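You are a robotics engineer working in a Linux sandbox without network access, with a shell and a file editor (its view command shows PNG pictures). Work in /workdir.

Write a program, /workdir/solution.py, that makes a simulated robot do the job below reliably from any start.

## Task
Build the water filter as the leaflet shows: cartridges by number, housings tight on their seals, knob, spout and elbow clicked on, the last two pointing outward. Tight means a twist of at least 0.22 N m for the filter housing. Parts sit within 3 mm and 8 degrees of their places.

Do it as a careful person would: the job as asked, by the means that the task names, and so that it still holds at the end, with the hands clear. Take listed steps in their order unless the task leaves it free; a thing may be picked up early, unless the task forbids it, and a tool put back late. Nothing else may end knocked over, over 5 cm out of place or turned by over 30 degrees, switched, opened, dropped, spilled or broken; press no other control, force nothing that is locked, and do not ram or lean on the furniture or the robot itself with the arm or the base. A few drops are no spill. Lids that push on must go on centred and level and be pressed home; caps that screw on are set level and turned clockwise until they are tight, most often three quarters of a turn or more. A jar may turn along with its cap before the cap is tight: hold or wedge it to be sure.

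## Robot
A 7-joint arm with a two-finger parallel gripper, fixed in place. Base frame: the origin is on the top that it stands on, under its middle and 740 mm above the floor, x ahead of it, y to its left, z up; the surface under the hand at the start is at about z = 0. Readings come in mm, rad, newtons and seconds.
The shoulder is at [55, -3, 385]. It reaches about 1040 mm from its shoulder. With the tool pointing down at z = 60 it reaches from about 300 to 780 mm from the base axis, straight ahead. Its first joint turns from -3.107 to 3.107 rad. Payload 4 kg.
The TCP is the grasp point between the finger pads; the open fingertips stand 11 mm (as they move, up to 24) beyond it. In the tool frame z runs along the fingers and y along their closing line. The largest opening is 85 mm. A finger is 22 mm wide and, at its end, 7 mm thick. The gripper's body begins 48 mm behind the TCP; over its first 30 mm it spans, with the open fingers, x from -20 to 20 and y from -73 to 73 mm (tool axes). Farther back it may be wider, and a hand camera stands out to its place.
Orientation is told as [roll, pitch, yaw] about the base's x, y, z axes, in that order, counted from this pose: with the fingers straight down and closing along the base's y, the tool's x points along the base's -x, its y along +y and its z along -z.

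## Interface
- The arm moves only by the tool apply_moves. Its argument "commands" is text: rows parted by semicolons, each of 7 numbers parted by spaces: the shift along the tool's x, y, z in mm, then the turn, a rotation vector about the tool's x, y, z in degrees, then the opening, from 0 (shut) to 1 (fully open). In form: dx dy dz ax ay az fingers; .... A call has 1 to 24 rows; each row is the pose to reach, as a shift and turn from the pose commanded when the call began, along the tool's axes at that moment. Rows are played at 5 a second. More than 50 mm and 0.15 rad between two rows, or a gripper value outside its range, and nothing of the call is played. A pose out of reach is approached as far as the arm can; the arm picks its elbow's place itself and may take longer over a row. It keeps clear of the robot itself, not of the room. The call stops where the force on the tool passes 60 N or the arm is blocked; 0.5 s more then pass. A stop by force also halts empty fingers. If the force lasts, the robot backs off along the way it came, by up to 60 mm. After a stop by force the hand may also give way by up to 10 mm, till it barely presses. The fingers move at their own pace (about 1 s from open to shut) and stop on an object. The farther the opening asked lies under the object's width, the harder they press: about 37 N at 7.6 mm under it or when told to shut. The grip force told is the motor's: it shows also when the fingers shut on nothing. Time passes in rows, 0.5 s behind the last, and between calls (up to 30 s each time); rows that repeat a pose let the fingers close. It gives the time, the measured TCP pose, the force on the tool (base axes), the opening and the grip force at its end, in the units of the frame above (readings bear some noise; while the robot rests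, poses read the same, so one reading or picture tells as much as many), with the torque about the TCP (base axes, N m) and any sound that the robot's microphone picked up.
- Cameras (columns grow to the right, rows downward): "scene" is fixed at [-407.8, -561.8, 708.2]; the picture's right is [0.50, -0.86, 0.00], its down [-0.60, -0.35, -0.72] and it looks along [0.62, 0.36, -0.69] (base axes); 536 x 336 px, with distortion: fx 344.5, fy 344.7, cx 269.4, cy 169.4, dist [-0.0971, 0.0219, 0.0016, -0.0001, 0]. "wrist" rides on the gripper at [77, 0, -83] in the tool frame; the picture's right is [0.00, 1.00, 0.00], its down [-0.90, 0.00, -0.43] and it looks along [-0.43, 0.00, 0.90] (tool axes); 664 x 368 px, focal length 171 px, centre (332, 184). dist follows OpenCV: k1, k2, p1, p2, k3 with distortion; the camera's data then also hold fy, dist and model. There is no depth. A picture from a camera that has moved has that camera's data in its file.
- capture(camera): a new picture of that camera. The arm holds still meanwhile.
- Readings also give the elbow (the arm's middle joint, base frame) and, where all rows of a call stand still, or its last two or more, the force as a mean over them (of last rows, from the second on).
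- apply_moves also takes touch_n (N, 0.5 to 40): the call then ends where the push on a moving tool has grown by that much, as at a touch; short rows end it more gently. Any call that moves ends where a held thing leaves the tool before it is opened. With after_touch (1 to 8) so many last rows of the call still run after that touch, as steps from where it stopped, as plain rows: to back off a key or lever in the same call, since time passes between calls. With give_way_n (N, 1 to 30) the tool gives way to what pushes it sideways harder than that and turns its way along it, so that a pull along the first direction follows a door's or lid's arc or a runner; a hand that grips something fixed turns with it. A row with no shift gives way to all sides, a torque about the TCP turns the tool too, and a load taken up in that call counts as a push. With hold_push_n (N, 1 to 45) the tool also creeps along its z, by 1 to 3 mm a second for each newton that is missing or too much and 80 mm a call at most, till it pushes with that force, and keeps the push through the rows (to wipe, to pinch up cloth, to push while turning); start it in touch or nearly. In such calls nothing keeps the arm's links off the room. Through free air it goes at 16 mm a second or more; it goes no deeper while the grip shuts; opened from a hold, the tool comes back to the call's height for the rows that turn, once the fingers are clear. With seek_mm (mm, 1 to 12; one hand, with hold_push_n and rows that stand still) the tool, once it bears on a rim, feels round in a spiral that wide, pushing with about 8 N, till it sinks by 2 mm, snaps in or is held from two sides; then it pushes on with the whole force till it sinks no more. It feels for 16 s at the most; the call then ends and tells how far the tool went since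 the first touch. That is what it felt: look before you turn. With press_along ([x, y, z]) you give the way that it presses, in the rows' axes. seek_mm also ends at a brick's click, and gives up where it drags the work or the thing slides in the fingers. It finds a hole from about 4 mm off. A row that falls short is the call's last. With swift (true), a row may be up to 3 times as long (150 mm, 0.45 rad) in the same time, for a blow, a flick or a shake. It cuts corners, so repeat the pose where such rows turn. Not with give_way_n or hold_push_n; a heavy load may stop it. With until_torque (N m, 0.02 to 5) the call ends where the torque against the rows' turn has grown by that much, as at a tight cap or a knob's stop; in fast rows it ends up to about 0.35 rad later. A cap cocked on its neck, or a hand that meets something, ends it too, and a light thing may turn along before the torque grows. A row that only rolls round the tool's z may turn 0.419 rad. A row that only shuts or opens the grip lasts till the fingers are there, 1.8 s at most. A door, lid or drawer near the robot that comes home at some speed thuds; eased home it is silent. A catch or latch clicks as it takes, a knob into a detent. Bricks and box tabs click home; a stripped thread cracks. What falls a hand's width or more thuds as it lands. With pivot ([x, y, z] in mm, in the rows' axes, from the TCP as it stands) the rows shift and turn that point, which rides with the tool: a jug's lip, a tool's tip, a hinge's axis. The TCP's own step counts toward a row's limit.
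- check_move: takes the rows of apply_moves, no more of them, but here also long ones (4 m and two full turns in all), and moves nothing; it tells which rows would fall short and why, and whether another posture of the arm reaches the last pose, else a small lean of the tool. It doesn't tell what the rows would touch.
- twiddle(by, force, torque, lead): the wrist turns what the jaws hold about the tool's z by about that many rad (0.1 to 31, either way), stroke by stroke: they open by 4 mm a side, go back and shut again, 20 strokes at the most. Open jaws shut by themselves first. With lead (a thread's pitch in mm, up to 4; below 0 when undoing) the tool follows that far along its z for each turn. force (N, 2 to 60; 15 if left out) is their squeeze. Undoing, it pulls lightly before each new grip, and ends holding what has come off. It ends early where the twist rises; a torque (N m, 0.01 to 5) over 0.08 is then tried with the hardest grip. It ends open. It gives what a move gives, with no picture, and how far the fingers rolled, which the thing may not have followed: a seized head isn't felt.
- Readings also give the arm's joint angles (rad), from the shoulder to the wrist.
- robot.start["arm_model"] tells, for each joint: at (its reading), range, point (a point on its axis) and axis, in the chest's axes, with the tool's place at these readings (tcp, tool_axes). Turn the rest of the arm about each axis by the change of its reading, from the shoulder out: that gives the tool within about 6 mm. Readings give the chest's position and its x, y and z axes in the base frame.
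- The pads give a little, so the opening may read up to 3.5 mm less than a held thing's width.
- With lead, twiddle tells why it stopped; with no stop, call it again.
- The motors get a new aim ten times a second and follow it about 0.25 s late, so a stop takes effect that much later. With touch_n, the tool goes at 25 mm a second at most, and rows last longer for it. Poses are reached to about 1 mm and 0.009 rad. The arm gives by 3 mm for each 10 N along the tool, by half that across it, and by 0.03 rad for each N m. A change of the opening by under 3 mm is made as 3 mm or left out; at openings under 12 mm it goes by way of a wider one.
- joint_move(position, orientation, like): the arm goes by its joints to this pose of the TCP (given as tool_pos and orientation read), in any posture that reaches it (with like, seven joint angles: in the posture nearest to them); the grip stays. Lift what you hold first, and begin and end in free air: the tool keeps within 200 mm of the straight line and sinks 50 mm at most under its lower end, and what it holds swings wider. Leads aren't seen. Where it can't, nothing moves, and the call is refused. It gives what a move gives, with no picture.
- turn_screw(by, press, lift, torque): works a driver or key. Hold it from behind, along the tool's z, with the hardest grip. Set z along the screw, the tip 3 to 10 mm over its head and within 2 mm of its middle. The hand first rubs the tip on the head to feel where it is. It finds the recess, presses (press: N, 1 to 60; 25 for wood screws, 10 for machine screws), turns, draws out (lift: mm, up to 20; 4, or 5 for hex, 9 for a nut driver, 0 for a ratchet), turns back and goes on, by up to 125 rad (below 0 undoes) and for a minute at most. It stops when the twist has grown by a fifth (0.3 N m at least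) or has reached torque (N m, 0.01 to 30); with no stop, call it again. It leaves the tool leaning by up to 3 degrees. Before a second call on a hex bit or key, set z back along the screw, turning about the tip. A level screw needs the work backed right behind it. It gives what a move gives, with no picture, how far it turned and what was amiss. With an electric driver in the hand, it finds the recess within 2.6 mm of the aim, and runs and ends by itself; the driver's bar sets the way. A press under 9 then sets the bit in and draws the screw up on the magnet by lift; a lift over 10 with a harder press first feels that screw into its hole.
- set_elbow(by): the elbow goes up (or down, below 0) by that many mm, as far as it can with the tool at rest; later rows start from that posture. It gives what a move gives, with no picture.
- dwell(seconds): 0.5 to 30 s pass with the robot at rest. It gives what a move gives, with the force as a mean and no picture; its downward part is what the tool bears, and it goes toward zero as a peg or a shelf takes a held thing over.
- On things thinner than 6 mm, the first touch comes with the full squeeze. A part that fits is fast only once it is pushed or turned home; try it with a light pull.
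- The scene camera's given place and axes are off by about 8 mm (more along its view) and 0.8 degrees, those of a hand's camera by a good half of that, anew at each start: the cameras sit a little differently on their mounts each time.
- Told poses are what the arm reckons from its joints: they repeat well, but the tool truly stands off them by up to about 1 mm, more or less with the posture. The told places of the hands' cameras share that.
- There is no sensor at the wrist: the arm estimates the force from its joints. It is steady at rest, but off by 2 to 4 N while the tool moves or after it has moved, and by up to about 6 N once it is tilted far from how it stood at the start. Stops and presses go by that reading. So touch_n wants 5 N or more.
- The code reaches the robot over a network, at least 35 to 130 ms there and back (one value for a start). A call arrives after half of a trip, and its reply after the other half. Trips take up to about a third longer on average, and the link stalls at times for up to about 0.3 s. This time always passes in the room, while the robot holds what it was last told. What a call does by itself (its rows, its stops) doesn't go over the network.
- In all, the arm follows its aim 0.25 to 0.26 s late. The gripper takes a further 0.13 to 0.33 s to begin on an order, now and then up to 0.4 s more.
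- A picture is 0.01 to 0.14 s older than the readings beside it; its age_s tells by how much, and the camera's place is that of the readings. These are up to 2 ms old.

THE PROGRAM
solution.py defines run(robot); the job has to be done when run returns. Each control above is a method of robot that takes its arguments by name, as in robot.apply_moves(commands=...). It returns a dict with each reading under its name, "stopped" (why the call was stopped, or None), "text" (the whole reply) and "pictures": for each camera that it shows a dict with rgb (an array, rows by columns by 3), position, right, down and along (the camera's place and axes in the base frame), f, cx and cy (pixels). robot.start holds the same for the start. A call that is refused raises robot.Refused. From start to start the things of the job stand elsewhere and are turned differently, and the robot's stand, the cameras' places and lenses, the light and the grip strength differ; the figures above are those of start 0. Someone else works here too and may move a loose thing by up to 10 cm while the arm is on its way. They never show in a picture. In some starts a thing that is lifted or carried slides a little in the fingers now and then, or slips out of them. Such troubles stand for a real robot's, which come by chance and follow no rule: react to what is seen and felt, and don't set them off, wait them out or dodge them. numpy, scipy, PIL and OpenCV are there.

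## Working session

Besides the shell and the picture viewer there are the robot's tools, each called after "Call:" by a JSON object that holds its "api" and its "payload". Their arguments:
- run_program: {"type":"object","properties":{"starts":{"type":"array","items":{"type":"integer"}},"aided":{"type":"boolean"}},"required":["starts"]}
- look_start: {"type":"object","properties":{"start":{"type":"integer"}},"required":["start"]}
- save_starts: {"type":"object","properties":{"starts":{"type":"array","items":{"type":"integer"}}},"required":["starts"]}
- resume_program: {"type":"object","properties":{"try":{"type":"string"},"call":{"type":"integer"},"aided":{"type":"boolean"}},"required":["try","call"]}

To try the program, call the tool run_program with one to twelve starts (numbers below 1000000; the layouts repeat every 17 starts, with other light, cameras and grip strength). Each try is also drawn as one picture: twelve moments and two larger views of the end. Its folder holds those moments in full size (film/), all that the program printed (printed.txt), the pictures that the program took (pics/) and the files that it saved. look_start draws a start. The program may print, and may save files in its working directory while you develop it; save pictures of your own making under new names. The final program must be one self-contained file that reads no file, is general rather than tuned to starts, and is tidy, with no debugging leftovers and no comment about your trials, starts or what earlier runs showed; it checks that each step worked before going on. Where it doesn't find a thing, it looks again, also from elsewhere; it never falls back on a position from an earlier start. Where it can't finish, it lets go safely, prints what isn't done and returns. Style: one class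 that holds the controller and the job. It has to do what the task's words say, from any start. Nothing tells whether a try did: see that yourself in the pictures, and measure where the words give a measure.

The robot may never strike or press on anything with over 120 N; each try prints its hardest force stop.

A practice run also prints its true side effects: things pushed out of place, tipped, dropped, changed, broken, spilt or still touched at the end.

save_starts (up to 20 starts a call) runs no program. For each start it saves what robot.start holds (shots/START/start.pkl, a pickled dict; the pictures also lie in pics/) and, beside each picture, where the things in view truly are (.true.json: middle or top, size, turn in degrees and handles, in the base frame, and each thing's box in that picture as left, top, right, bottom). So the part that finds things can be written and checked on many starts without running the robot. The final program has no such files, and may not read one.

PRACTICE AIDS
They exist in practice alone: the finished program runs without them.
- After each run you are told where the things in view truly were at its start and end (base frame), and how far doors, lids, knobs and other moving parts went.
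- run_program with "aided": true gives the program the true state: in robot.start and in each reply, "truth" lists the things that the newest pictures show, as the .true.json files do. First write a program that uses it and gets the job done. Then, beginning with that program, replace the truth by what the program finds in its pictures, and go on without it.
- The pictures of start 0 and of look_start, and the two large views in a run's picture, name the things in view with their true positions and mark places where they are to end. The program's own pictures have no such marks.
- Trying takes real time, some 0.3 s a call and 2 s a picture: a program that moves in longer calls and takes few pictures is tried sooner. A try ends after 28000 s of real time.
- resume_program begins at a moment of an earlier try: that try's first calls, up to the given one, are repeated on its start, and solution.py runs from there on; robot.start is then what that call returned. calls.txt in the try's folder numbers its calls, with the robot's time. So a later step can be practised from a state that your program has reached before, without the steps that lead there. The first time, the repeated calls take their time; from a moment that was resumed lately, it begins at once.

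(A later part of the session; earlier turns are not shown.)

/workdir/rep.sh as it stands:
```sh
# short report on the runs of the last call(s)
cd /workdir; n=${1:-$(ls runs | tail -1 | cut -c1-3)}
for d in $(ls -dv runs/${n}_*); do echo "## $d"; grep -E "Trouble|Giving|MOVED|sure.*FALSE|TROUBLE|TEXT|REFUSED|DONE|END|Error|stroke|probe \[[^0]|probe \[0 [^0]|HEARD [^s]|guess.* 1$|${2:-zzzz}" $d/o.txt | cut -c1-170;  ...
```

Call:
{"api": "run_program", "payload": {"starts": [15,104,107,108,111,112,115,118], "aided": true}}

```text
start 15: the program ran to its end; ended at 882 s after 364 calls; force stops 0; side effects: none; picture: runs/025_start15/film.png
truly, at the start (base frame, mm): water filter base middle [417.0, 31.0, 34.0], turned -136.0 degrees; housing seal middle [584.0, 48.0, 19.0], turned -130.0 degrees; sediment cartridge middle [538.0, 266.0, 50.0], turned 143.0 degrees; housing seal middle [527.0, -21.0, 19.0], turned -130.0 degrees; carbon cartridge middle [490.0, 307.0, 50.0], turned -46.0 degrees; housing seal middle [469.0, -90.0, 19.0], turned -130.0 degrees; mineral cartridge middle [761.0, 120.0, 50.0], turned -95.0 degrees; filter housing middle [198.0, -94.0, 58.0], turned -77.0 degrees; filter housing middle [253.0, -184.0, 58.0], turned -144.0 degrees; filter housing middle [338.0, -223.0, 58.0], turned -34.0 degrees; gooseneck spout middle [127.0, -185.0, 65.0], turned -172.0 degrees; inlet elbow middle [681.0, 409.0, 18.0], turned -130.0 degrees; flow knob middle [690.0, 228.0, 13.0], turned 76.0 degrees
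truly, at the end (base frame, mm): water filter base middle [415.0, 31.0, 34.0], turned -136.0 degrees; sediment cartridge middle [482.0, 84.0, 92.0], turned -177.0 degrees; carbon cartridge middle [421.0, 26.0, 92.0], turned -77.0 degrees; mineral cartridge middle [359.0, -33.0, 92.0], turned -109.0 degrees; filter housing middle [360.0, -33.0, 104.0], turned -24.0 degrees; filter housing middle [421.0, 25.0, 104.0], turned -97.0 degrees; filter housing middle [482.0, 84.0, 104.0], turned 37.0 degrees; gooseneck spout middle [314.0, -103.0, 107.0], turned -134.0 degrees; inlet elbow middle [532.0, 131.0, 60.0], turned -137.0 degrees; flow knob middle [291.0, -50.0, 55.0], turned 25.0 degrees; seal rest middle [527.0, -22.0, 8.0], turned -130.0 degrees; leaflet middle [631.0, -178.0, 133.0], turned -137.0 degrees

start 104: the program ran to its end; ended at 636 s after 329 calls; force stops 0; side effects: none; picture: runs/025_start104/film.png
truly, at the start (base frame, mm): water filter base middle [357.0, -251.0, 34.0], turned -174.0 degrees; housing seal middle [478.0, -395.0, 19.0], turned 174.0 degrees; sediment cartridge middle [608.0, -287.0, 50.0], turned -55.0 degrees; housing seal middle [388.0, -386.0, 19.0], turned 174.0 degrees; carbon cartridge middle [602.0, -105.0, 50.0], turned -133.0 degrees; housing seal middle [299.0, -377.0, 19.0], turned 174.0 degrees; mineral cartridge middle [608.0, -353.0, 50.0], turned -113.0 degrees; filter housing middle [212.0, -91.0, 58.0], turned 58.0 degrees; filter housing middle [37.0, -246.0, 58.0], turned 149.0 degrees; filter housing middle [43.0, -366.0, 58.0], turned 178.0 degrees; gooseneck spout middle [-28.0, -163.0, 65.0], turned -159.0 degrees; inlet elbow middle [754.0, -281.0, 18.0], turned 88.0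 degrees; flow knob middle [716.0, -192.0, 13.0], turned -95.0 degrees; seal rest middle [388.0, -386.0, 8.0], turned 174.0 degrees
truly, at the end (base frame, mm): water filter base middle [357.0, -251.0, 34.0], turned -174.0 degrees; housing seal middle [358.0, -259.0, 54.0], turned -172.0 degrees; sediment cartridge middle [608.0, -287.0, 50.0], turned -55.0 degrees; housing seal middle [442.0, -249.0, 45.0], turned -174.0 degrees; carbon cartridge middle [602.0, -105.0, 50.0], turned -133.0 degrees; housing seal middle [364.0, -260.0, 58.0], turned 133.0 degrees; mineral cartridge middle [608.0, -353.0, 50.0], turned -113.0 degrees; filter housing middle [212.0, -91.0, 58.0], turned 58.0 degrees; filter housing middle [37.0, -246.0, 58.0], turned 149.0 degrees; filter housing middle [43.0, -366.0, 58.0], turned 178.0 degrees; gooseneck spout middle [-28.0, -163.0, 65.0], turned -159.0 degrees; inlet elbow middle [754.0, -281.0, 18.0], turned 88.0 degrees; flow knob middle [716.0, -192.0, 13.0], turned -95.0 degrees; seal rest middle [394.0, -382.0, 8.0], turned 174.0 degrees; leaflet middle [322.0, -549.0, 133.0], turned -179.0 degrees

start 107: the program ran to its end; ended at 890 s after 352 calls; force stops 0; side effects: none; picture: runs/025_start107/film.png
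truly, at the start (base frame, mm): water filter base middle [65.0, -316.0, 34.0], turned -143.0 degrees; housing seal middle [196.0, -370.0, 19.0], turned -124.0 degrees; sediment cartridge middle [276.0, -336.0, 50.0], turned 71.0 degrees; housing seal middle [146.0, -444.0, 19.0], turned -124.0 degrees; carbon cartridge middle [183.0, -112.0, 50.0], turned -1.0 degrees; housing seal middle [95.0, -519.0, 19.0], turned -124.0 degrees; mineral cartridge middle [301.0, -222.0, 50.0], turned -54.0 degrees; filter housing middle [-264.0, -373.0, 58.0], turned -133.0 degrees; filter housing middle [-103.0, -513.0, 58.0], turned -62.0 degrees; filter housing middle [62.0, -651.0, 58.0], turned 164.0 degrees; gooseneck spout middle [-308.0, -471.0, 65.0], turned 111.0 degrees; inlet elbow middle [274.0, -128.0, 18.0], turned -44.0 degrees; flow knob middle [430.0, -259.0, 13.0], turned -19.0 degrees; leaflet middle [314.0, -520.0, 133.0], turned -135.0 degrees; seal rest middle [146.0, -444.0, 8.0], turned -124.0 degrees
truly, at the end (base frame, mm): water filter base middle [64.0, -314.0, 34.0], turned -143.0 degrees; sediment cartridge middle [137.0, -271.0, 92.0], turned 91.0 degrees; housing seal middle [68.0, -320.0, 45.0], turned -135.0 degrees; carbon cartridge middle [69.0, -321.0, 92.0], turned -81.0 degrees; housing seal middle [0.0, -371.0, 44.0], turned -95.0 degrees; mineral cartridge middle [1.0, -372.0, 92.0], turned -114.0 degrees; filter housing middle [137.0, -270.0, 104.0], turned -116.0 degrees; filter housing middle [69.0, -321.0, 104.0], turned -79.0 degrees; filter housing middle [1.0, -372.0, 104.0], turned 172.0 degrees; gooseneck spout middle [-53.0, -434.0, 107.0], turned -143.0 degrees; inlet elbow middle [192.0, -229.0, 60.0], turned -144.0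 degrees; flow knob middle [-69.0, -380.0, 55.0], turned 140.0 degrees; seal rest middle [145.0, -444.0, 8.0], turned -124.0 degrees; leaflet middle [314.0, -520.0, 133.0], turned -135.0 degrees

start 108: the program ran to its end; ended at 1205 s after 530 calls; force stops 0; side effects: none; picture: runs/025_start108/film.png
truly, at the start (base frame, mm): water filter base middle [296.0, -129.0, 34.0], turned -92.0 degrees; housing seal middle [414.0, -86.0, 19.0], turned -94.0 degrees; sediment cartridge middle [310.0, 80.0, 50.0], turned -171.0 degrees; housing seal middle [408.0, -176.0, 19.0], turned -94.0 degrees; carbon cartridge middle [178.0, 94.0, 50.0], turned 159.0 degrees; housing seal middle [402.0, -266.0, 19.0], turned -94.0 degrees; mineral cartridge middle [499.0, 102.0, 50.0], turned 132.0 degrees; filter housing middle [119.0, -301.0, 58.0], turned 56.0 degrees; filter housing middle [251.0, -371.0, 58.0], turned -88.0 degrees; filter housing middle [396.0, -498.0, 58.0], turned 29.0 degrees; gooseneck spout middle [154.0, -386.0, 65.0], turned -170.0 degrees; inlet elbow middle [255.0, 200.0, 18.0], turned 102.0 degrees; flow knob middle [342.0, 144.0, 13.0], turned 160.0 degrees; leaflet middle [568.0, -159.0, 133.0], turned -87.0 degrees; seal rest middle [408.0, -176.0, 8.0], turned -94.0 degrees; scrap tray middle [350.0, 352.0, 11.0], turned -90.0 degrees
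truly, at the end (base frame, mm): water filter base middle [294.0, -129.0, 34.0], turned -92.0 degrees; sediment cartridge middle [304.0, -45.0, 92.0], turned 159.0 degrees; carbon cartridge middle [302.0, -130.0, 92.0], turned 90.0 degrees; mineral cartridge middle [299.0, -215.0, 92.0], turned -37.0 degrees; filter housing middle [304.0, -45.0, 104.0], turned 88.0 degrees; filter housing middle [299.0, -215.0, 104.0], turned -116.0 degrees; filter housing middle [302.0, -130.0, 104.0], turned 9.0 degrees; gooseneck spout middle [244.0, -479.0, 12.0], turned -1.0 degrees; inlet elbow middle [307.0, 24.0, 60.0], turned -92.0 degrees; flow knob middle [262.0, -274.0, 55.0], turned 21.0 degrees; seal rest middle [408.0, -176.0, 8.0], turned -94.0 degrees; leaflet middle [568.0, -159.0, 133.0], turned -87.0 degrees

start 111: the program ran to its end; ended at 847 s after 353 calls; force stops 0; side effects: none; picture: runs/025_start111/film.png
truly, at the start (base frame, mm): water filter base middle [389.0, 65.0, 34.0], turned -126.0 degrees; housing seal middle [607.0, 40.0, 19.0], turned -134.0 degrees; sediment cartridge middle [704.0, 120.0, 50.0], turned -148.0 degrees; housing seal middle [545.0, -25.0, 19.0], turned -134.0 degrees; carbon cartridge middle [572.0, 249.0, 50.0], turned 33.0 degrees; housing seal middle [483.0, -90.0, 19.0], turned -134.0 degrees; mineral cartridge middle [766.0, 201.0, 50.0], turned 72.0 degrees; filter housing middle [204.0, -100.0, 58.0], turned -151.0 degrees; filter housing middle [281.0, -153.0, 58.0], turned -137.0 degrees; filter housing middle [311.0, -294.0, 58.0], turned -7.0 degrees; gooseneck spout middle [186.0, -212.0, 65.0], turned -112.0 degrees; inlet elbow middle [487.0, 313.0, 18.0], turned -111.0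 degrees; flow knob middle [606.0, 177.0, 13.0], turned 83.0 degrees; seal rest middle [545.0, -25.0, 8.0], turned -134.0 degrees; leaflet middle [639.0, -155.0, 133.0], turned -133.0 degrees
truly, at the end (base frame, mm): water filter base middle [387.0, 64.0, 34.0], turned -126.0 degrees; sediment cartridge middle [444.0, 128.0, 92.0], turned -148.0 degrees; housing seal middle [444.0, 129.0, 45.0], turned -114.0 degrees; carbon cartridge middle [394.0, 59.0, 92.0], turned 22.0 degrees; housing seal middle [393.0, 61.0, 44.0], turned -126.0 degrees; mineral cartridge middle [343.0, -9.0, 92.0], turned -39.0 degrees; filter housing middle [344.0, -9.0, 104.0], turned -69.0 degrees; filter housing middle [394.0, 60.0, 104.0], turned -90.0 degrees; filter housing middle [444.0, 128.0, 104.0], turned 44.0 degrees; gooseneck spout middle [311.0, -85.0, 107.0], turned -126.0 degrees; inlet elbow middle [485.0, 184.0, 60.0], turned -127.0 degrees; flow knob middle [279.0, -37.0, 55.0], turned -8.0 degrees; seal rest middle [543.0, -23.0, 8.0], turned -133.0 degrees; leaflet middle [639.0, -155.0, 133.0], turned -133.0 degrees

start 112: the program ran to its end; ended at 835 s after 356 calls; force stops 0; side effects: none; picture: runs/025_start112/film.png
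truly, at the start (base frame, mm): water filter base middle [403.0, 78.0, 34.0], turned -145.0 degrees; housing seal middle [590.0, 14.0, 19.0], turned -135.0 degrees; sediment cartridge middle [633.0, 159.0, 50.0], turned -87.0 degrees; housing seal middle [526.0, -49.0, 19.0], turned -135.0 degrees; carbon cartridge middle [432.0, 290.0, 50.0], turned -162.0 degrees; housing seal middle [462.0, -113.0, 19.0], turned -135.0 degrees; mineral cartridge middle [619.0, 236.0, 50.0], turned 163.0 degrees; filter housing middle [215.0, -82.0, 58.0], turned -136.0 degrees; filter housing middle [386.0, -172.0, 58.0], turned -47.0 degrees; filter housing middle [311.0, -262.0, 58.0], turned -72.0 degrees; gooseneck spout middle [146.0, -175.0, 65.0], turned 93.0 degrees; inlet elbow middle [518.0, 270.0, 18.0], turned -140.0 degrees; flow knob middle [702.0, 263.0, 13.0], turned 12.0 degrees; leaflet middle [647.0, -163.0, 133.0], turned -131.0 degrees; seal rest middle [526.0, -49.0, 8.0], turned -135.0 degrees
truly, at the end (base frame, mm): water filter base middle [401.0, 78.0, 34.0], turned -146.0 degrees; housing seal middle [334.0, 24.0, 44.0], turned 169.0 degrees; sediment cartridge middle [476.0, 120.0, 92.0], turned -138.0 degrees; carbon cartridge middle [405.0, 72.0, 92.0], turned 176.0 degrees; housing seal middle [476.0, 120.0, 44.0], turned -120.0 degrees; mineral cartridge middle [335.0, 23.0, 92.0], turned 142.0 degrees; filter housing middle [335.0, 24.0, 104.0], turned -109.0 degrees; filter housing middle [475.0, 120.0, 104.0], turned -10.0 degrees; filter housing middle [405.0, 72.0, 104.0], turned 20.0 degrees; gooseneck spout middle [279.0, -37.0, 107.0], turned -146.0 degrees; inlet elbow middle [532.0, 158.0, 60.0], turned -145.0 degrees; flow knob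 middle [265.0, 18.0, 55.0], turned 82.0 degrees; seal rest middle [525.0, -43.0, 8.0], turned -135.0 degrees; leaflet middle [647.0, -163.0, 133.0], turned -131.0 degrees

start 115: the program ran to its end; ended at 847 s after 364 calls; force stops 0; side effects: none; picture: runs/025_start115/film.png
truly, at the start (base frame, mm): water filter base middle [420.0, -78.0, 34.0], turned -33.0 degrees; housing seal middle [456.0, 113.0, 19.0], turned -52.0 degrees; sediment cartridge middle [295.0, 144.0, 50.0], turned -154.0 degrees; housing seal middle [511.0, 42.0, 19.0], turned -52.0 degrees; carbon cartridge middle [233.0, 169.0, 50.0], turned -17.0 degrees; housing seal middle [566.0, -30.0, 19.0], turned -52.0 degrees; mineral cartridge middle [400.0, 256.0, 50.0], turned -52.0 degrees; filter housing middle [572.0, -274.0, 58.0], turned -37.0 degrees; filter housing middle [672.0, -170.0, 58.0], turned 49.0 degrees; filter housing middle [815.0, -218.0, 58.0], turned 55.0 degrees; gooseneck spout middle [699.0, -266.0, 65.0], turned 102.0 degrees; inlet elbow middle [145.0, 117.0, 18.0], turned 166.0 degrees; flow knob middle [336.0, 270.0, 13.0], turned 139.0 degrees
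truly, at the end (base frame, mm): water filter base middle [419.0, -79.0, 34.0], turned -33.0 degrees; housing seal middle [423.0, -72.0, 44.0], turned -56.0 degrees; sediment cartridge middle [352.0, -27.0, 92.0], turned -153.0 degrees; housing seal middle [352.0, -26.0, 44.0], turned -38.0 degrees; carbon cartridge middle [423.0, -73.0, 92.0], turned -77.0 degrees; housing seal middle [496.0, -117.0, 44.0], turned -55.0 degrees; mineral cartridge middle [495.0, -118.0, 92.0], turned -102.0 degrees; filter housing middle [352.0, -26.0, 104.0], turned -29.0 degrees; filter housing middle [423.0, -72.0, 104.0], turned 17.0 degrees; filter housing middle [495.0, -118.0, 104.0], turned 46.0 degrees; gooseneck spout middle [572.0, -147.0, 107.0], turned -33.0 degrees; inlet elbow middle [294.0, 11.0, 60.0], turned -32.0 degrees; flow knob middle [527.0, -181.0, 55.0], turned 30.0 degrees; seal rest middle [511.0, 42.0, 8.0], turned -52.0 degrees; leaflet middle [658.0, 120.0, 133.0], turned -45.0 degrees

start 118: the program ran to its end; ended at 878 s after 405 calls; force stops 0; side effects: wp housing0 on the floor; picture: runs/025_start118/film.png
truly, at the start (base frame, mm): water filter base middle [165.0, -219.0, 34.0], turned -133.0 degrees; housing seal middle [309.0, -251.0, 19.0], turned -132.0 degrees; sediment cartridge middle [285.0, -3.0, 50.0], turned -143.0 degrees; housing seal middle [248.0, -317.0, 19.0], turned -132.0 degrees; carbon cartridge middle [363.0, -31.0, 50.0], turned 28.0 degrees; housing seal middle [188.0, -384.0, 19.0], turned -132.0 degrees; mineral cartridge middle [386.0, -176.0, 50.0], turned -48.0 degrees; filter housing middle [-1.0, -188.0, 58.0], turned 180.0 degrees; filter housing middle [-73.0, -325.0, 58.0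], turned -130.0 degrees; filter housing middle [69.0, -562.0, 58.0], turned -135.0 degrees; gooseneck spout middle [-189.0, -337.0, 65.0], turned 144.0 degrees; inlet elbow middle [401.0, 50.0, 18.0], turned -83.0 degrees; flow knob middle [514.0, -78.0, 13.0], turned -16.0 degrees; seal rest middle [248.0, -317.0, 8.0], turned -132.0 degrees; leaflet middle [394.0, -402.0, 133.0], turned -132.0 degrees
truly, at the end (base frame, mm): water filter base middle [165.0, -218.0, 34.0], turned -132.0 degrees; housing seal middle [113.0, -286.0, 45.0], turned -124.0 degrees; sediment cartridge middle [228.0, -160.0, 92.0], turned 178.0 degrees; carbon cartridge middle [171.0, -223.0, 92.0], turned -62.0 degrees; mineral cartridge middle [114.0, -286.0, 92.0], turned -138.0 degrees; filter housing middle [228.0, -160.0, 104.0], turned -87.0 degrees; filter housing middle [171.0, -223.0, 104.0], turned -156.0 degrees; gooseneck spout middle [-189.0, -337.0, 65.0], turned 144.0 degrees; inlet elbow middle [401.0, 50.0, 18.0], turned -83.0 degrees; seal rest middle [248.0, -317.0, 8.0], turned -132.0 degrees; leaflet middle [394.0, -402.0, 133.0], turned -132.0 degrees
```

```bash
cd /workdir; ./rep.sh | cut -c1-130
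```

```text
## runs/025_start15
262 probe [0 4.5] 69.1
319 MOVED inlet elbow [681 409 18] [543 317 18] tilt 0
364 DONE sed 0 car 1 min 1 hou 1 hou 1 hou 1 kno 1 elb 1/y-1 spo 1/y2
END calls 364 cpu 44 time 882.0
## runs/025_start104
 89 MOVED housing seal [299 -377 19] [304 -373 19] tilt 0
 89 MOVED seal rest [388 -386 8] [393 -382 8] tilt 0
Trouble: the seal does not sit as it should
 98 TROUBLE 0 [360.5 -243.9 124.1] [359 -259 55] tilt 23; [442 -249 45] tilt 0; [304 -373 19] tilt 0;
Trouble: the seal does not sit as it should
166 TROUBLE 1 [343.8 -263.3 124.7] [358 -259 54] tilt 19; [442 -249 45] tilt 0; [364 -260 58] tilt 21;
Trouble: the hand cannot get at the seal
245 TROUBLE 2 [734.2 -274.8 85] [358 -259 54] tilt 19; [442 -249 45] tilt 0; [364 -260 58] tilt 21;
Trouble: the hand cannot get at the seal
324 TROUBLE 3 [733.8 -275.3 85.7] [358 -259 54] tilt 19; [442 -249 45] tilt 0; [364 -260 58] tilt 21;
Giving up: the seal could not be fitted. Not fitted: seal, seal, sediment, carbon, mineral, housing, housing, housing, knob, elbow
329 DONE sed 175 car 292 min 348 hou 284 hou 227 hou 193 kno 511 elb 250/y-98 spo 262/y15
END calls 329 cpu 102 time 635.9
## runs/025_start107
352 DONE sed 2 car 1 min 0 hou 1 hou 1 hou 1 kno 0 elb 1/y-1 spo 1/y0
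END calls 352 cpu 53 time 889.4
## runs/025_start108
Trouble: no carbon was found
142 TROUBLE 0 [307.5 -45.6 178.8] [178 94 50] tilt 0;
263 probe [0 4.5] 65
376 TEXT apply_moves stopped in row 7: the held thing left the tool; the commanded pose is now the measured one
Trouble: the spout slipped out of the fingers
377 MOVED gooseneck spout [154 -386 65] [243 -478 14] tilt 93
377 TROUBLE 0 [218.7 -358.1 228] [243 -478 14] tilt 93;
Trouble: no spout was found
426 TROUBLE 1 [492.9 335 211.7] [244 -479 12] tilt 96;
Trouble: no spout was found
476 TROUBLE 2 [492.2 336 211.6] [244 -479 12] tilt 96;
Trouble: no spout was found
525 TROUBLE 3 [493.6 337.7 212.2] [244 -479 12] tilt 96;
Giving up: the spout could not be fitted. Not fitted: spout
530 DONE sed 1 car 1 min 1 hou 1 hou 1 hou 1 kno 0 elb 1/y0 spo 219/t96/y91
END calls 530 cpu 84 time 1204.6
## runs/025_start111
353 DONE sed 1 car 1 min 1 hou 1 hou 1 hou 1 kno 1 elb 1/y-1 spo 1/y0
END calls 353 cpu 41 time 847.0
## runs/025_start112
105 MOVED seal rest [526 -49 8] [525 -43 8] tilt 0
169 probe [0 4.5] 68.2
356 DONE sed 1 car 1 min 1 hou 2 hou 1 hou 1 kno 1 elb 1/y1 spo 1/y0
END calls 356 cpu 43 time 834.4
## runs/025_start115
318 MOVED inlet elbow [145 117 18] [328 224 18] tilt 0
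364 DONE sed 1 car 1 min 1 hou 1 hou 1 hou 1 kno 1 elb 1/y1 spo 1/y0
END calls 364 cpu 43 time 846.8
## runs/025_start118
199 probe [0 4.5] 59.6
209 stroke 1.57 0 [-0.21 0.37 0.11] [-1.7 -0.8 4.9]
213 stroke 1.57 0 [-0.43 0.84 -0.12] [-1.6 -4.9 4.1]
217 stroke 1.56 0 [-0.06 0.41 -0.08] [0.4 -6.7 5.2]
221 stroke 1.57 0 [-0.01 0.42 -0.08] [1.6 -7.1 3.1]
225 stroke 1.57 0 [-0.32 0.61 0] [2.2 -5.3 6.2]
229 stroke 1.58 0 [0.12 0.73 -0.08] [3.3 -7.4 3.2]
233 stroke 1.57 0 [0.2 -0.13 -0.23] [0.7 -8.6 -0.2]
237 stroke 1.58 0 [-0.25 0.78 0.05] [0.6 -5.9 4.9]
241 TEXT apply_moves stopped in row 7: the torque grew by the amount asked; the commanded pose is now the measured one
241 stroke 0.38 1 [-0.67 0.72 -0.47] [0.6 -1.2 1.1]
245 TEXT apply_moves stopped in row 3: the torque grew by the amount asked; the commanded pose is now the measured one
245 stroke 0.06 1 [0.42 0.14 -0.14] [4.6 4.3 5.7]
298 TEXT apply_moves stopped in row 4: the held thing left the tool; the commanded pose is now the measured one
Trouble: the housing slipped out of the fingers
299 MOVED filter housing [-73 -325 58] [-86 -255 30] tilt 92
299 TROUBLE 0 [-2.3 -193 226.7] [-86 -255 30] tilt 92; [228 -160 104] tilt 0; [171 -223 104] tilt 0;
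301 HEARD thud
304 MOVED filter housing [-86 -255 30] [-506 -263 -712] tilt 90
Trouble: no housing was found
332 TROUBLE 1 [125.3 -276.2 194.7] [-506 -263 -712] tilt 90; [228 -160 104] tilt 0; [171 -223 104] tilt 0;
Trouble: no housing was found
366 TROUBLE 2 [125.4 -275.9 195.5] [-506 -263 -712] tilt 90; [228 -160 104] tilt 0; [171 -223 104] tilt 0;
Trouble: no housing was found
399 TROUBLE 3 [125.3 -274.6 194.8] [-506 -263 -712] tilt 90; [228 -160 104] tilt 0; [171 -223 104] tilt 0;
Giving up: the housing could not be fitted. Not fitted: housing, knob, elbow, spout
405 DONE sed 0 car 0 min 1 hou 1 hou 1 hou 85 kno 522 elb 208/y49 spo 267/y-84
END calls 405 cpu 65 time 877.7
```

```bash
cd /workdir && ls && wc -l src/*.py dev/*.py && cat mk.sh rep.sh ed.py && cat src/a_geom.py src/b_model.py
```

```text
c1.py
calls.py
data
dev
ed.py
fitbase.py
lay.py
lay.txt
lint.py
m2.py
mk.sh
mont.py
off.py
out.sh
p1.npy
pics
rep.sh
runs
shots
solution.py
src
src_v1
start0
t1.py
t10.py
t11.py
t12.py
t13.py
t2.py
t20.py
t21.py
t22.py
t23.py
t24.py
t25.py
t3.py
t4.py
t5.py
t6.py
t7.py
t8.py
t9.py
v
vt.py
   77 src/a_geom.py
  123 src/b_model.py
   98 src/b_zarm.py
  224 src/c_see.py
  201 src/d_find.py
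  303 src/e_plan.py
  517 src/f_job.py
   21 dev/e1.py
   29 dev/e2.py
   22 dev/e3.py
   32 dev/e4.py
   33 dev/e5.py
   19 dev/e6.py
   12 dev/e7.py
   53 dev/e8.py
   79 dev/lib0.py
   61 dev/wrap.py
   17 dev/x1.py
   10 dev/x2.py
 1931 total
cd /workdir; cat src/*.py dev/wrap.py $1 > solution.py; python -c "import solution"; python lint.py solution.py
# short report on the runs of the last call(s)
cd /workdir; n=${1:-$(ls runs | tail -1 | cut -c1-3)}
for d in $(ls -dv runs/${n}_*); do echo "## $d"; grep -E "Trouble|Giving|MOVED|sure.*FALSE|TROUBLE|TEXT|REFUSED|DONE|END|Error|stroke|probe \[[^0]|probe \[0 [^0]|HEARD [^s]|guess.* 1$|${2:-zzzz}" $d/o.txt | cut -c1-170; done

def sub(f,a,b,n=1):
    f='/workdir/'+f; s=open(f).read(); assert a in s,(f,a); open(f,'w').write(s.replace(a,b) if n==0 else s.replace(a,b,n))
def span(f,a,b,new):
    f='/workdir/'+f; s=open(f).read(); i=s.index(a); j=s.index(b,i) if b else len(s); open(f,'w').write(s[:i]+new+s[j:])
J,P,F,C,M,A='src/f_job.py','src/e_plan.py','src/d_find.py','src/c_see.py','src/b_model.py','src/b_zarm.py'
"""Builds the water filter with a 7-joint arm, a parallel gripper and the wrist camera.

Lengths are in mm and angles in rad. A pose is a 4 x 4 matrix in the robot's base frame.
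"""
from contextlib import suppress
from functools import cache, partial
from types import SimpleNamespace as Record

import cv2
import numpy as np
from scipy import ndimage
from scipy.optimize import least_squares
from scipy.spatial.transform import Rotation, Slerp

PI = np.pi

# ---------------------------------------------------------------------------- geometry


def wrap(angle):
    return (angle + PI) % (2 * PI) - PI


def length(vectors):
    return np.linalg.norm(vectors, axis=-1)


def unit(vectors):
    return vectors / (length(vectors)[..., None] + 1e-12)


def pose_of(shift=(0, 0, 0), turn=(0, 0, 0)):
    pose = np.eye(4)
    pose[:3, :3] = Rotation.from_rotvec(turn).as_matrix()
    pose[:3, 3] = shift
    return pose


def standing(x, y, z=0.0, yaw=0.0):
    return pose_of((x, y, z), (0, 0, yaw))


def between(start, goal, share):
    step = np.linalg.inv(start) @ goal
    return start @ pose_of(share * step[:3, 3], share * Rotation.from_matrix(step[:3, :3]).as_rotvec())


def yaw_of(pose):
    return np.arctan2(pose[..., 1, 0], pose[..., 0, 0])


def tilt_of(pose):
    return np.arccos(np.clip(pose[..., 2, 2], -1, 1))


def carried(pose, points):
    """Points given in the axes of a pose, in the axes around it."""
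    return np.asarray(points, float) @ pose[:3, :3].T + pose[:3, 3]


def local(pose, points):
    """Points in the axes of a pose."""
    return (np.asarray(points, float) - pose[:3, 3]) @ pose[:3, :3]


def circle(radius, z=0.0, count=16):
    angles = np.arange(count) * 2 * PI / count
    return np.stack([radius * np.cos(angles), radius * np.sin(angles), np.full(count, z)], 1)


def lattice(xs, ys, zs):
    return np.stack(np.meshgrid(xs, ys, zs, indexing='ij'), -1).astype(float)


def ramp(values, zero, one):
    return np.clip((values - zero) / (one - zero), 0, 1)


# ---------------------------------------------------------------------------- the kit

BASE_SIZE = np.array([340.0, 110.0, 42.0])
BASE_ROUNDING = 2.0
SOCKETS = [(-85, 8), (0, 8), (85, 8)]
KNOB_POST, ELBOW_POST, SPOUT_POST = (146, -27.3), (-145.5, 8), (146, 26)
DECK, POST_TOP, NECK_TOP, SPIGOT_TOP, REST_TOP = 42.0, 56.0, 60.0, 68.0, 16.0
LEAFLET_WIDTH, LEAFLET_HEIGHT, LEAFLET_SLOPE = 420.0, 266.0, 2.0
THREAD_PITCH = 3.0
LOOSE_HOUSING = 53.0                    # the height of a housing's foot before it is screwed on

CARTRIDGES = ('sediment', 'carbon', 'mineral')

# The leaflet's steps in their order: each part with its seat in the axes of the filter's base.
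STEPS = ([('seal', standing(*socket, DECK)) for socket in SOCKETS]
         + [(kind, standing(*socket, DECK)) for kind, socket in zip(CARTRIDGES, SOCKETS)]
         + [('housing', standing(*socket, DECK + 5)) for socket in SOCKETS]
         + [('knob', standing(*KNOB_POST, DECK)), ('elbow', standing(*ELBOW_POST, DECK, PI)),
            ('spout', standing(*SPOUT_POST, DECK))])


def rod(colour, start, end, radius, bore=0.0):
    """A cylinder; a lone number is a height on the z axis. Glass and mirrors have no colour."""
    start, end = (np.array((0, 0, p) if np.isscalar(p) else p, float) for p in (start, end))
    axis = unit(end - start)
    side = unit(np.cross(axis, [0, 1, 0]))
    return Record(colour=colour, start=start, end=end, radius=radius, bore=bore, axis=axis,
                  sides=np.array([side, np.cross(axis, side)]), length=length(end - start))


def cartridge_rods(colour):
    return [rod(colour, 0, 38, 17), rod(None, 38, 62, 17), rod(colour, 62, 100, 17)]


def spout_rods():
    bend = [(26 - 26 * np.cos(a), 0, 102 + 26 * np.sin(a)) for a in np.linspace(0, PI, 7)]
    return ([rod(None, 0, 29, 16.5), rod('chrome', 29, 30, 16.5), rod(None, 30, 102, 4),
             rod(None, bend[-1], (52, 0, 90), 4)]
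            + [rod('chrome', a, b, 4) for a, b in zip(bend, bend[1:])])


RODS = dict(
    housing=[rod('blue', 0, 13, 27.7), rod(None, 13, 97, 25), rod('blue', 97, 113, 26.6),
             rod('blue', 113, 115, 25)],
    mineral=cartridge_rods('green'),
    carbon=cartridge_rods('black'),
    sediment=cartridge_rods('white'),
    seal=[rod('red', 0, 5, 27.3, bore=23)],
    knob=[rod('blue', 0, 24, 14), rod('blue', 24, 26, 12)],
    elbow=[rod('white', 0, 34, 13), rod('white', 34, 36, 11),
           rod('white', (10, 0, 26), (26, 0, 26), 8), rod('blue', (26, 0, 26), (30, 0, 26), 6.5)],
    spout=spout_rods())
NECKS = [rod(None, (*socket, DECK), (*socket, NECK_TOP), 22) for socket in SOCKETS]


def skin(rods, step):
    """Points about a step apart all over the rods, and the colour at each."""
    points, colours = [], []
    for piece in rods:
        rings = [(piece.radius, t) for t in np.linspace(0, piece.length, int(piece.length / step) + 2)]
        rings += [(r, t) for r in np.arange(piece.bore, piece.radius, step) for t in (0, piece.length)]
        for radius, t in rings:
            ring = circle(radius, count=int(2 * PI * radius / step) + 3)[:, :2] @ piece.sides
            points.append(piece.start + t * piece.axis + ring)
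            colours += [piece.colour] * len(ring)
    return np.vstack(points), np.array(colours, object)


def distance_to_rods(rods, points):
    """How far points lie outside the rods; below 0 inside."""
    nearest = np.inf
    for piece in rods:
        offset = points - (piece.start + piece.end) / 2
        over = np.stack([abs(offset @ piece.axis) - piece.length / 2,
                         length(offset @ piece.sides.T) - piece.radius], -1)
        nearest = np.minimum(nearest, length(np.maximum(over, 0)) + np.minimum(over.max(-1), 0))
    return nearest


def distance_to_box(low, high, points):
    over = np.maximum(np.subtract(low, points), points - high)
    return length(np.maximum(over, 0)) + np.minimum(over.max(-1), 0)


POINTING = ('elbow', 'spout')           # their x axes must end pointing outward
HEIGHTS = {kind: skin(rods, 5)[0][:, 2].max() for kind, rods in RODS.items()}


def new_part(kind, pose):
    """A loose part; once it is on the filter's base, seat is its pose in the base's axes."""
    return Record(kind=kind, pose=pose, seat=None)


def middle_of(part):
    return carried(part.pose, (0, 0, HEIGHTS[part.kind] / 2))


def points_of(part):
    return carried(part.pose, skin(RODS[part.kind], 6)[0])


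def top_of(part):
    return points_of(part)[:, 2].max()


def resting(kind, level, tilt=0.0, spin=0.0):
    """A part's pose when it is spun about its own axis, tilted, and then set down on a level."""
    pose = pose_of(turn=(0, tilt, 0)) @ standing(0, 0, 0, spin)
    return pose_of((0, 0, level - points_of(new_part(kind, pose))[:, 2].min())) @ pose


def usual_rests(kind):
    return [resting(kind, REST_TOP * (kind == 'seal'))]


def odd_rests(kind):
    """How a part may have come to rest after it slipped or was moved."""
    if kind == 'seal':
        return [resting(kind, NECK_TOP)] + [resting(kind, level, tilt)
                                            for level in (0, DECK) for tilt in (0, 0.45, 0.9, 1.3)]
    return [resting(kind, LOOSE_HOUSING if kind == 'housing' else DECK)]
```

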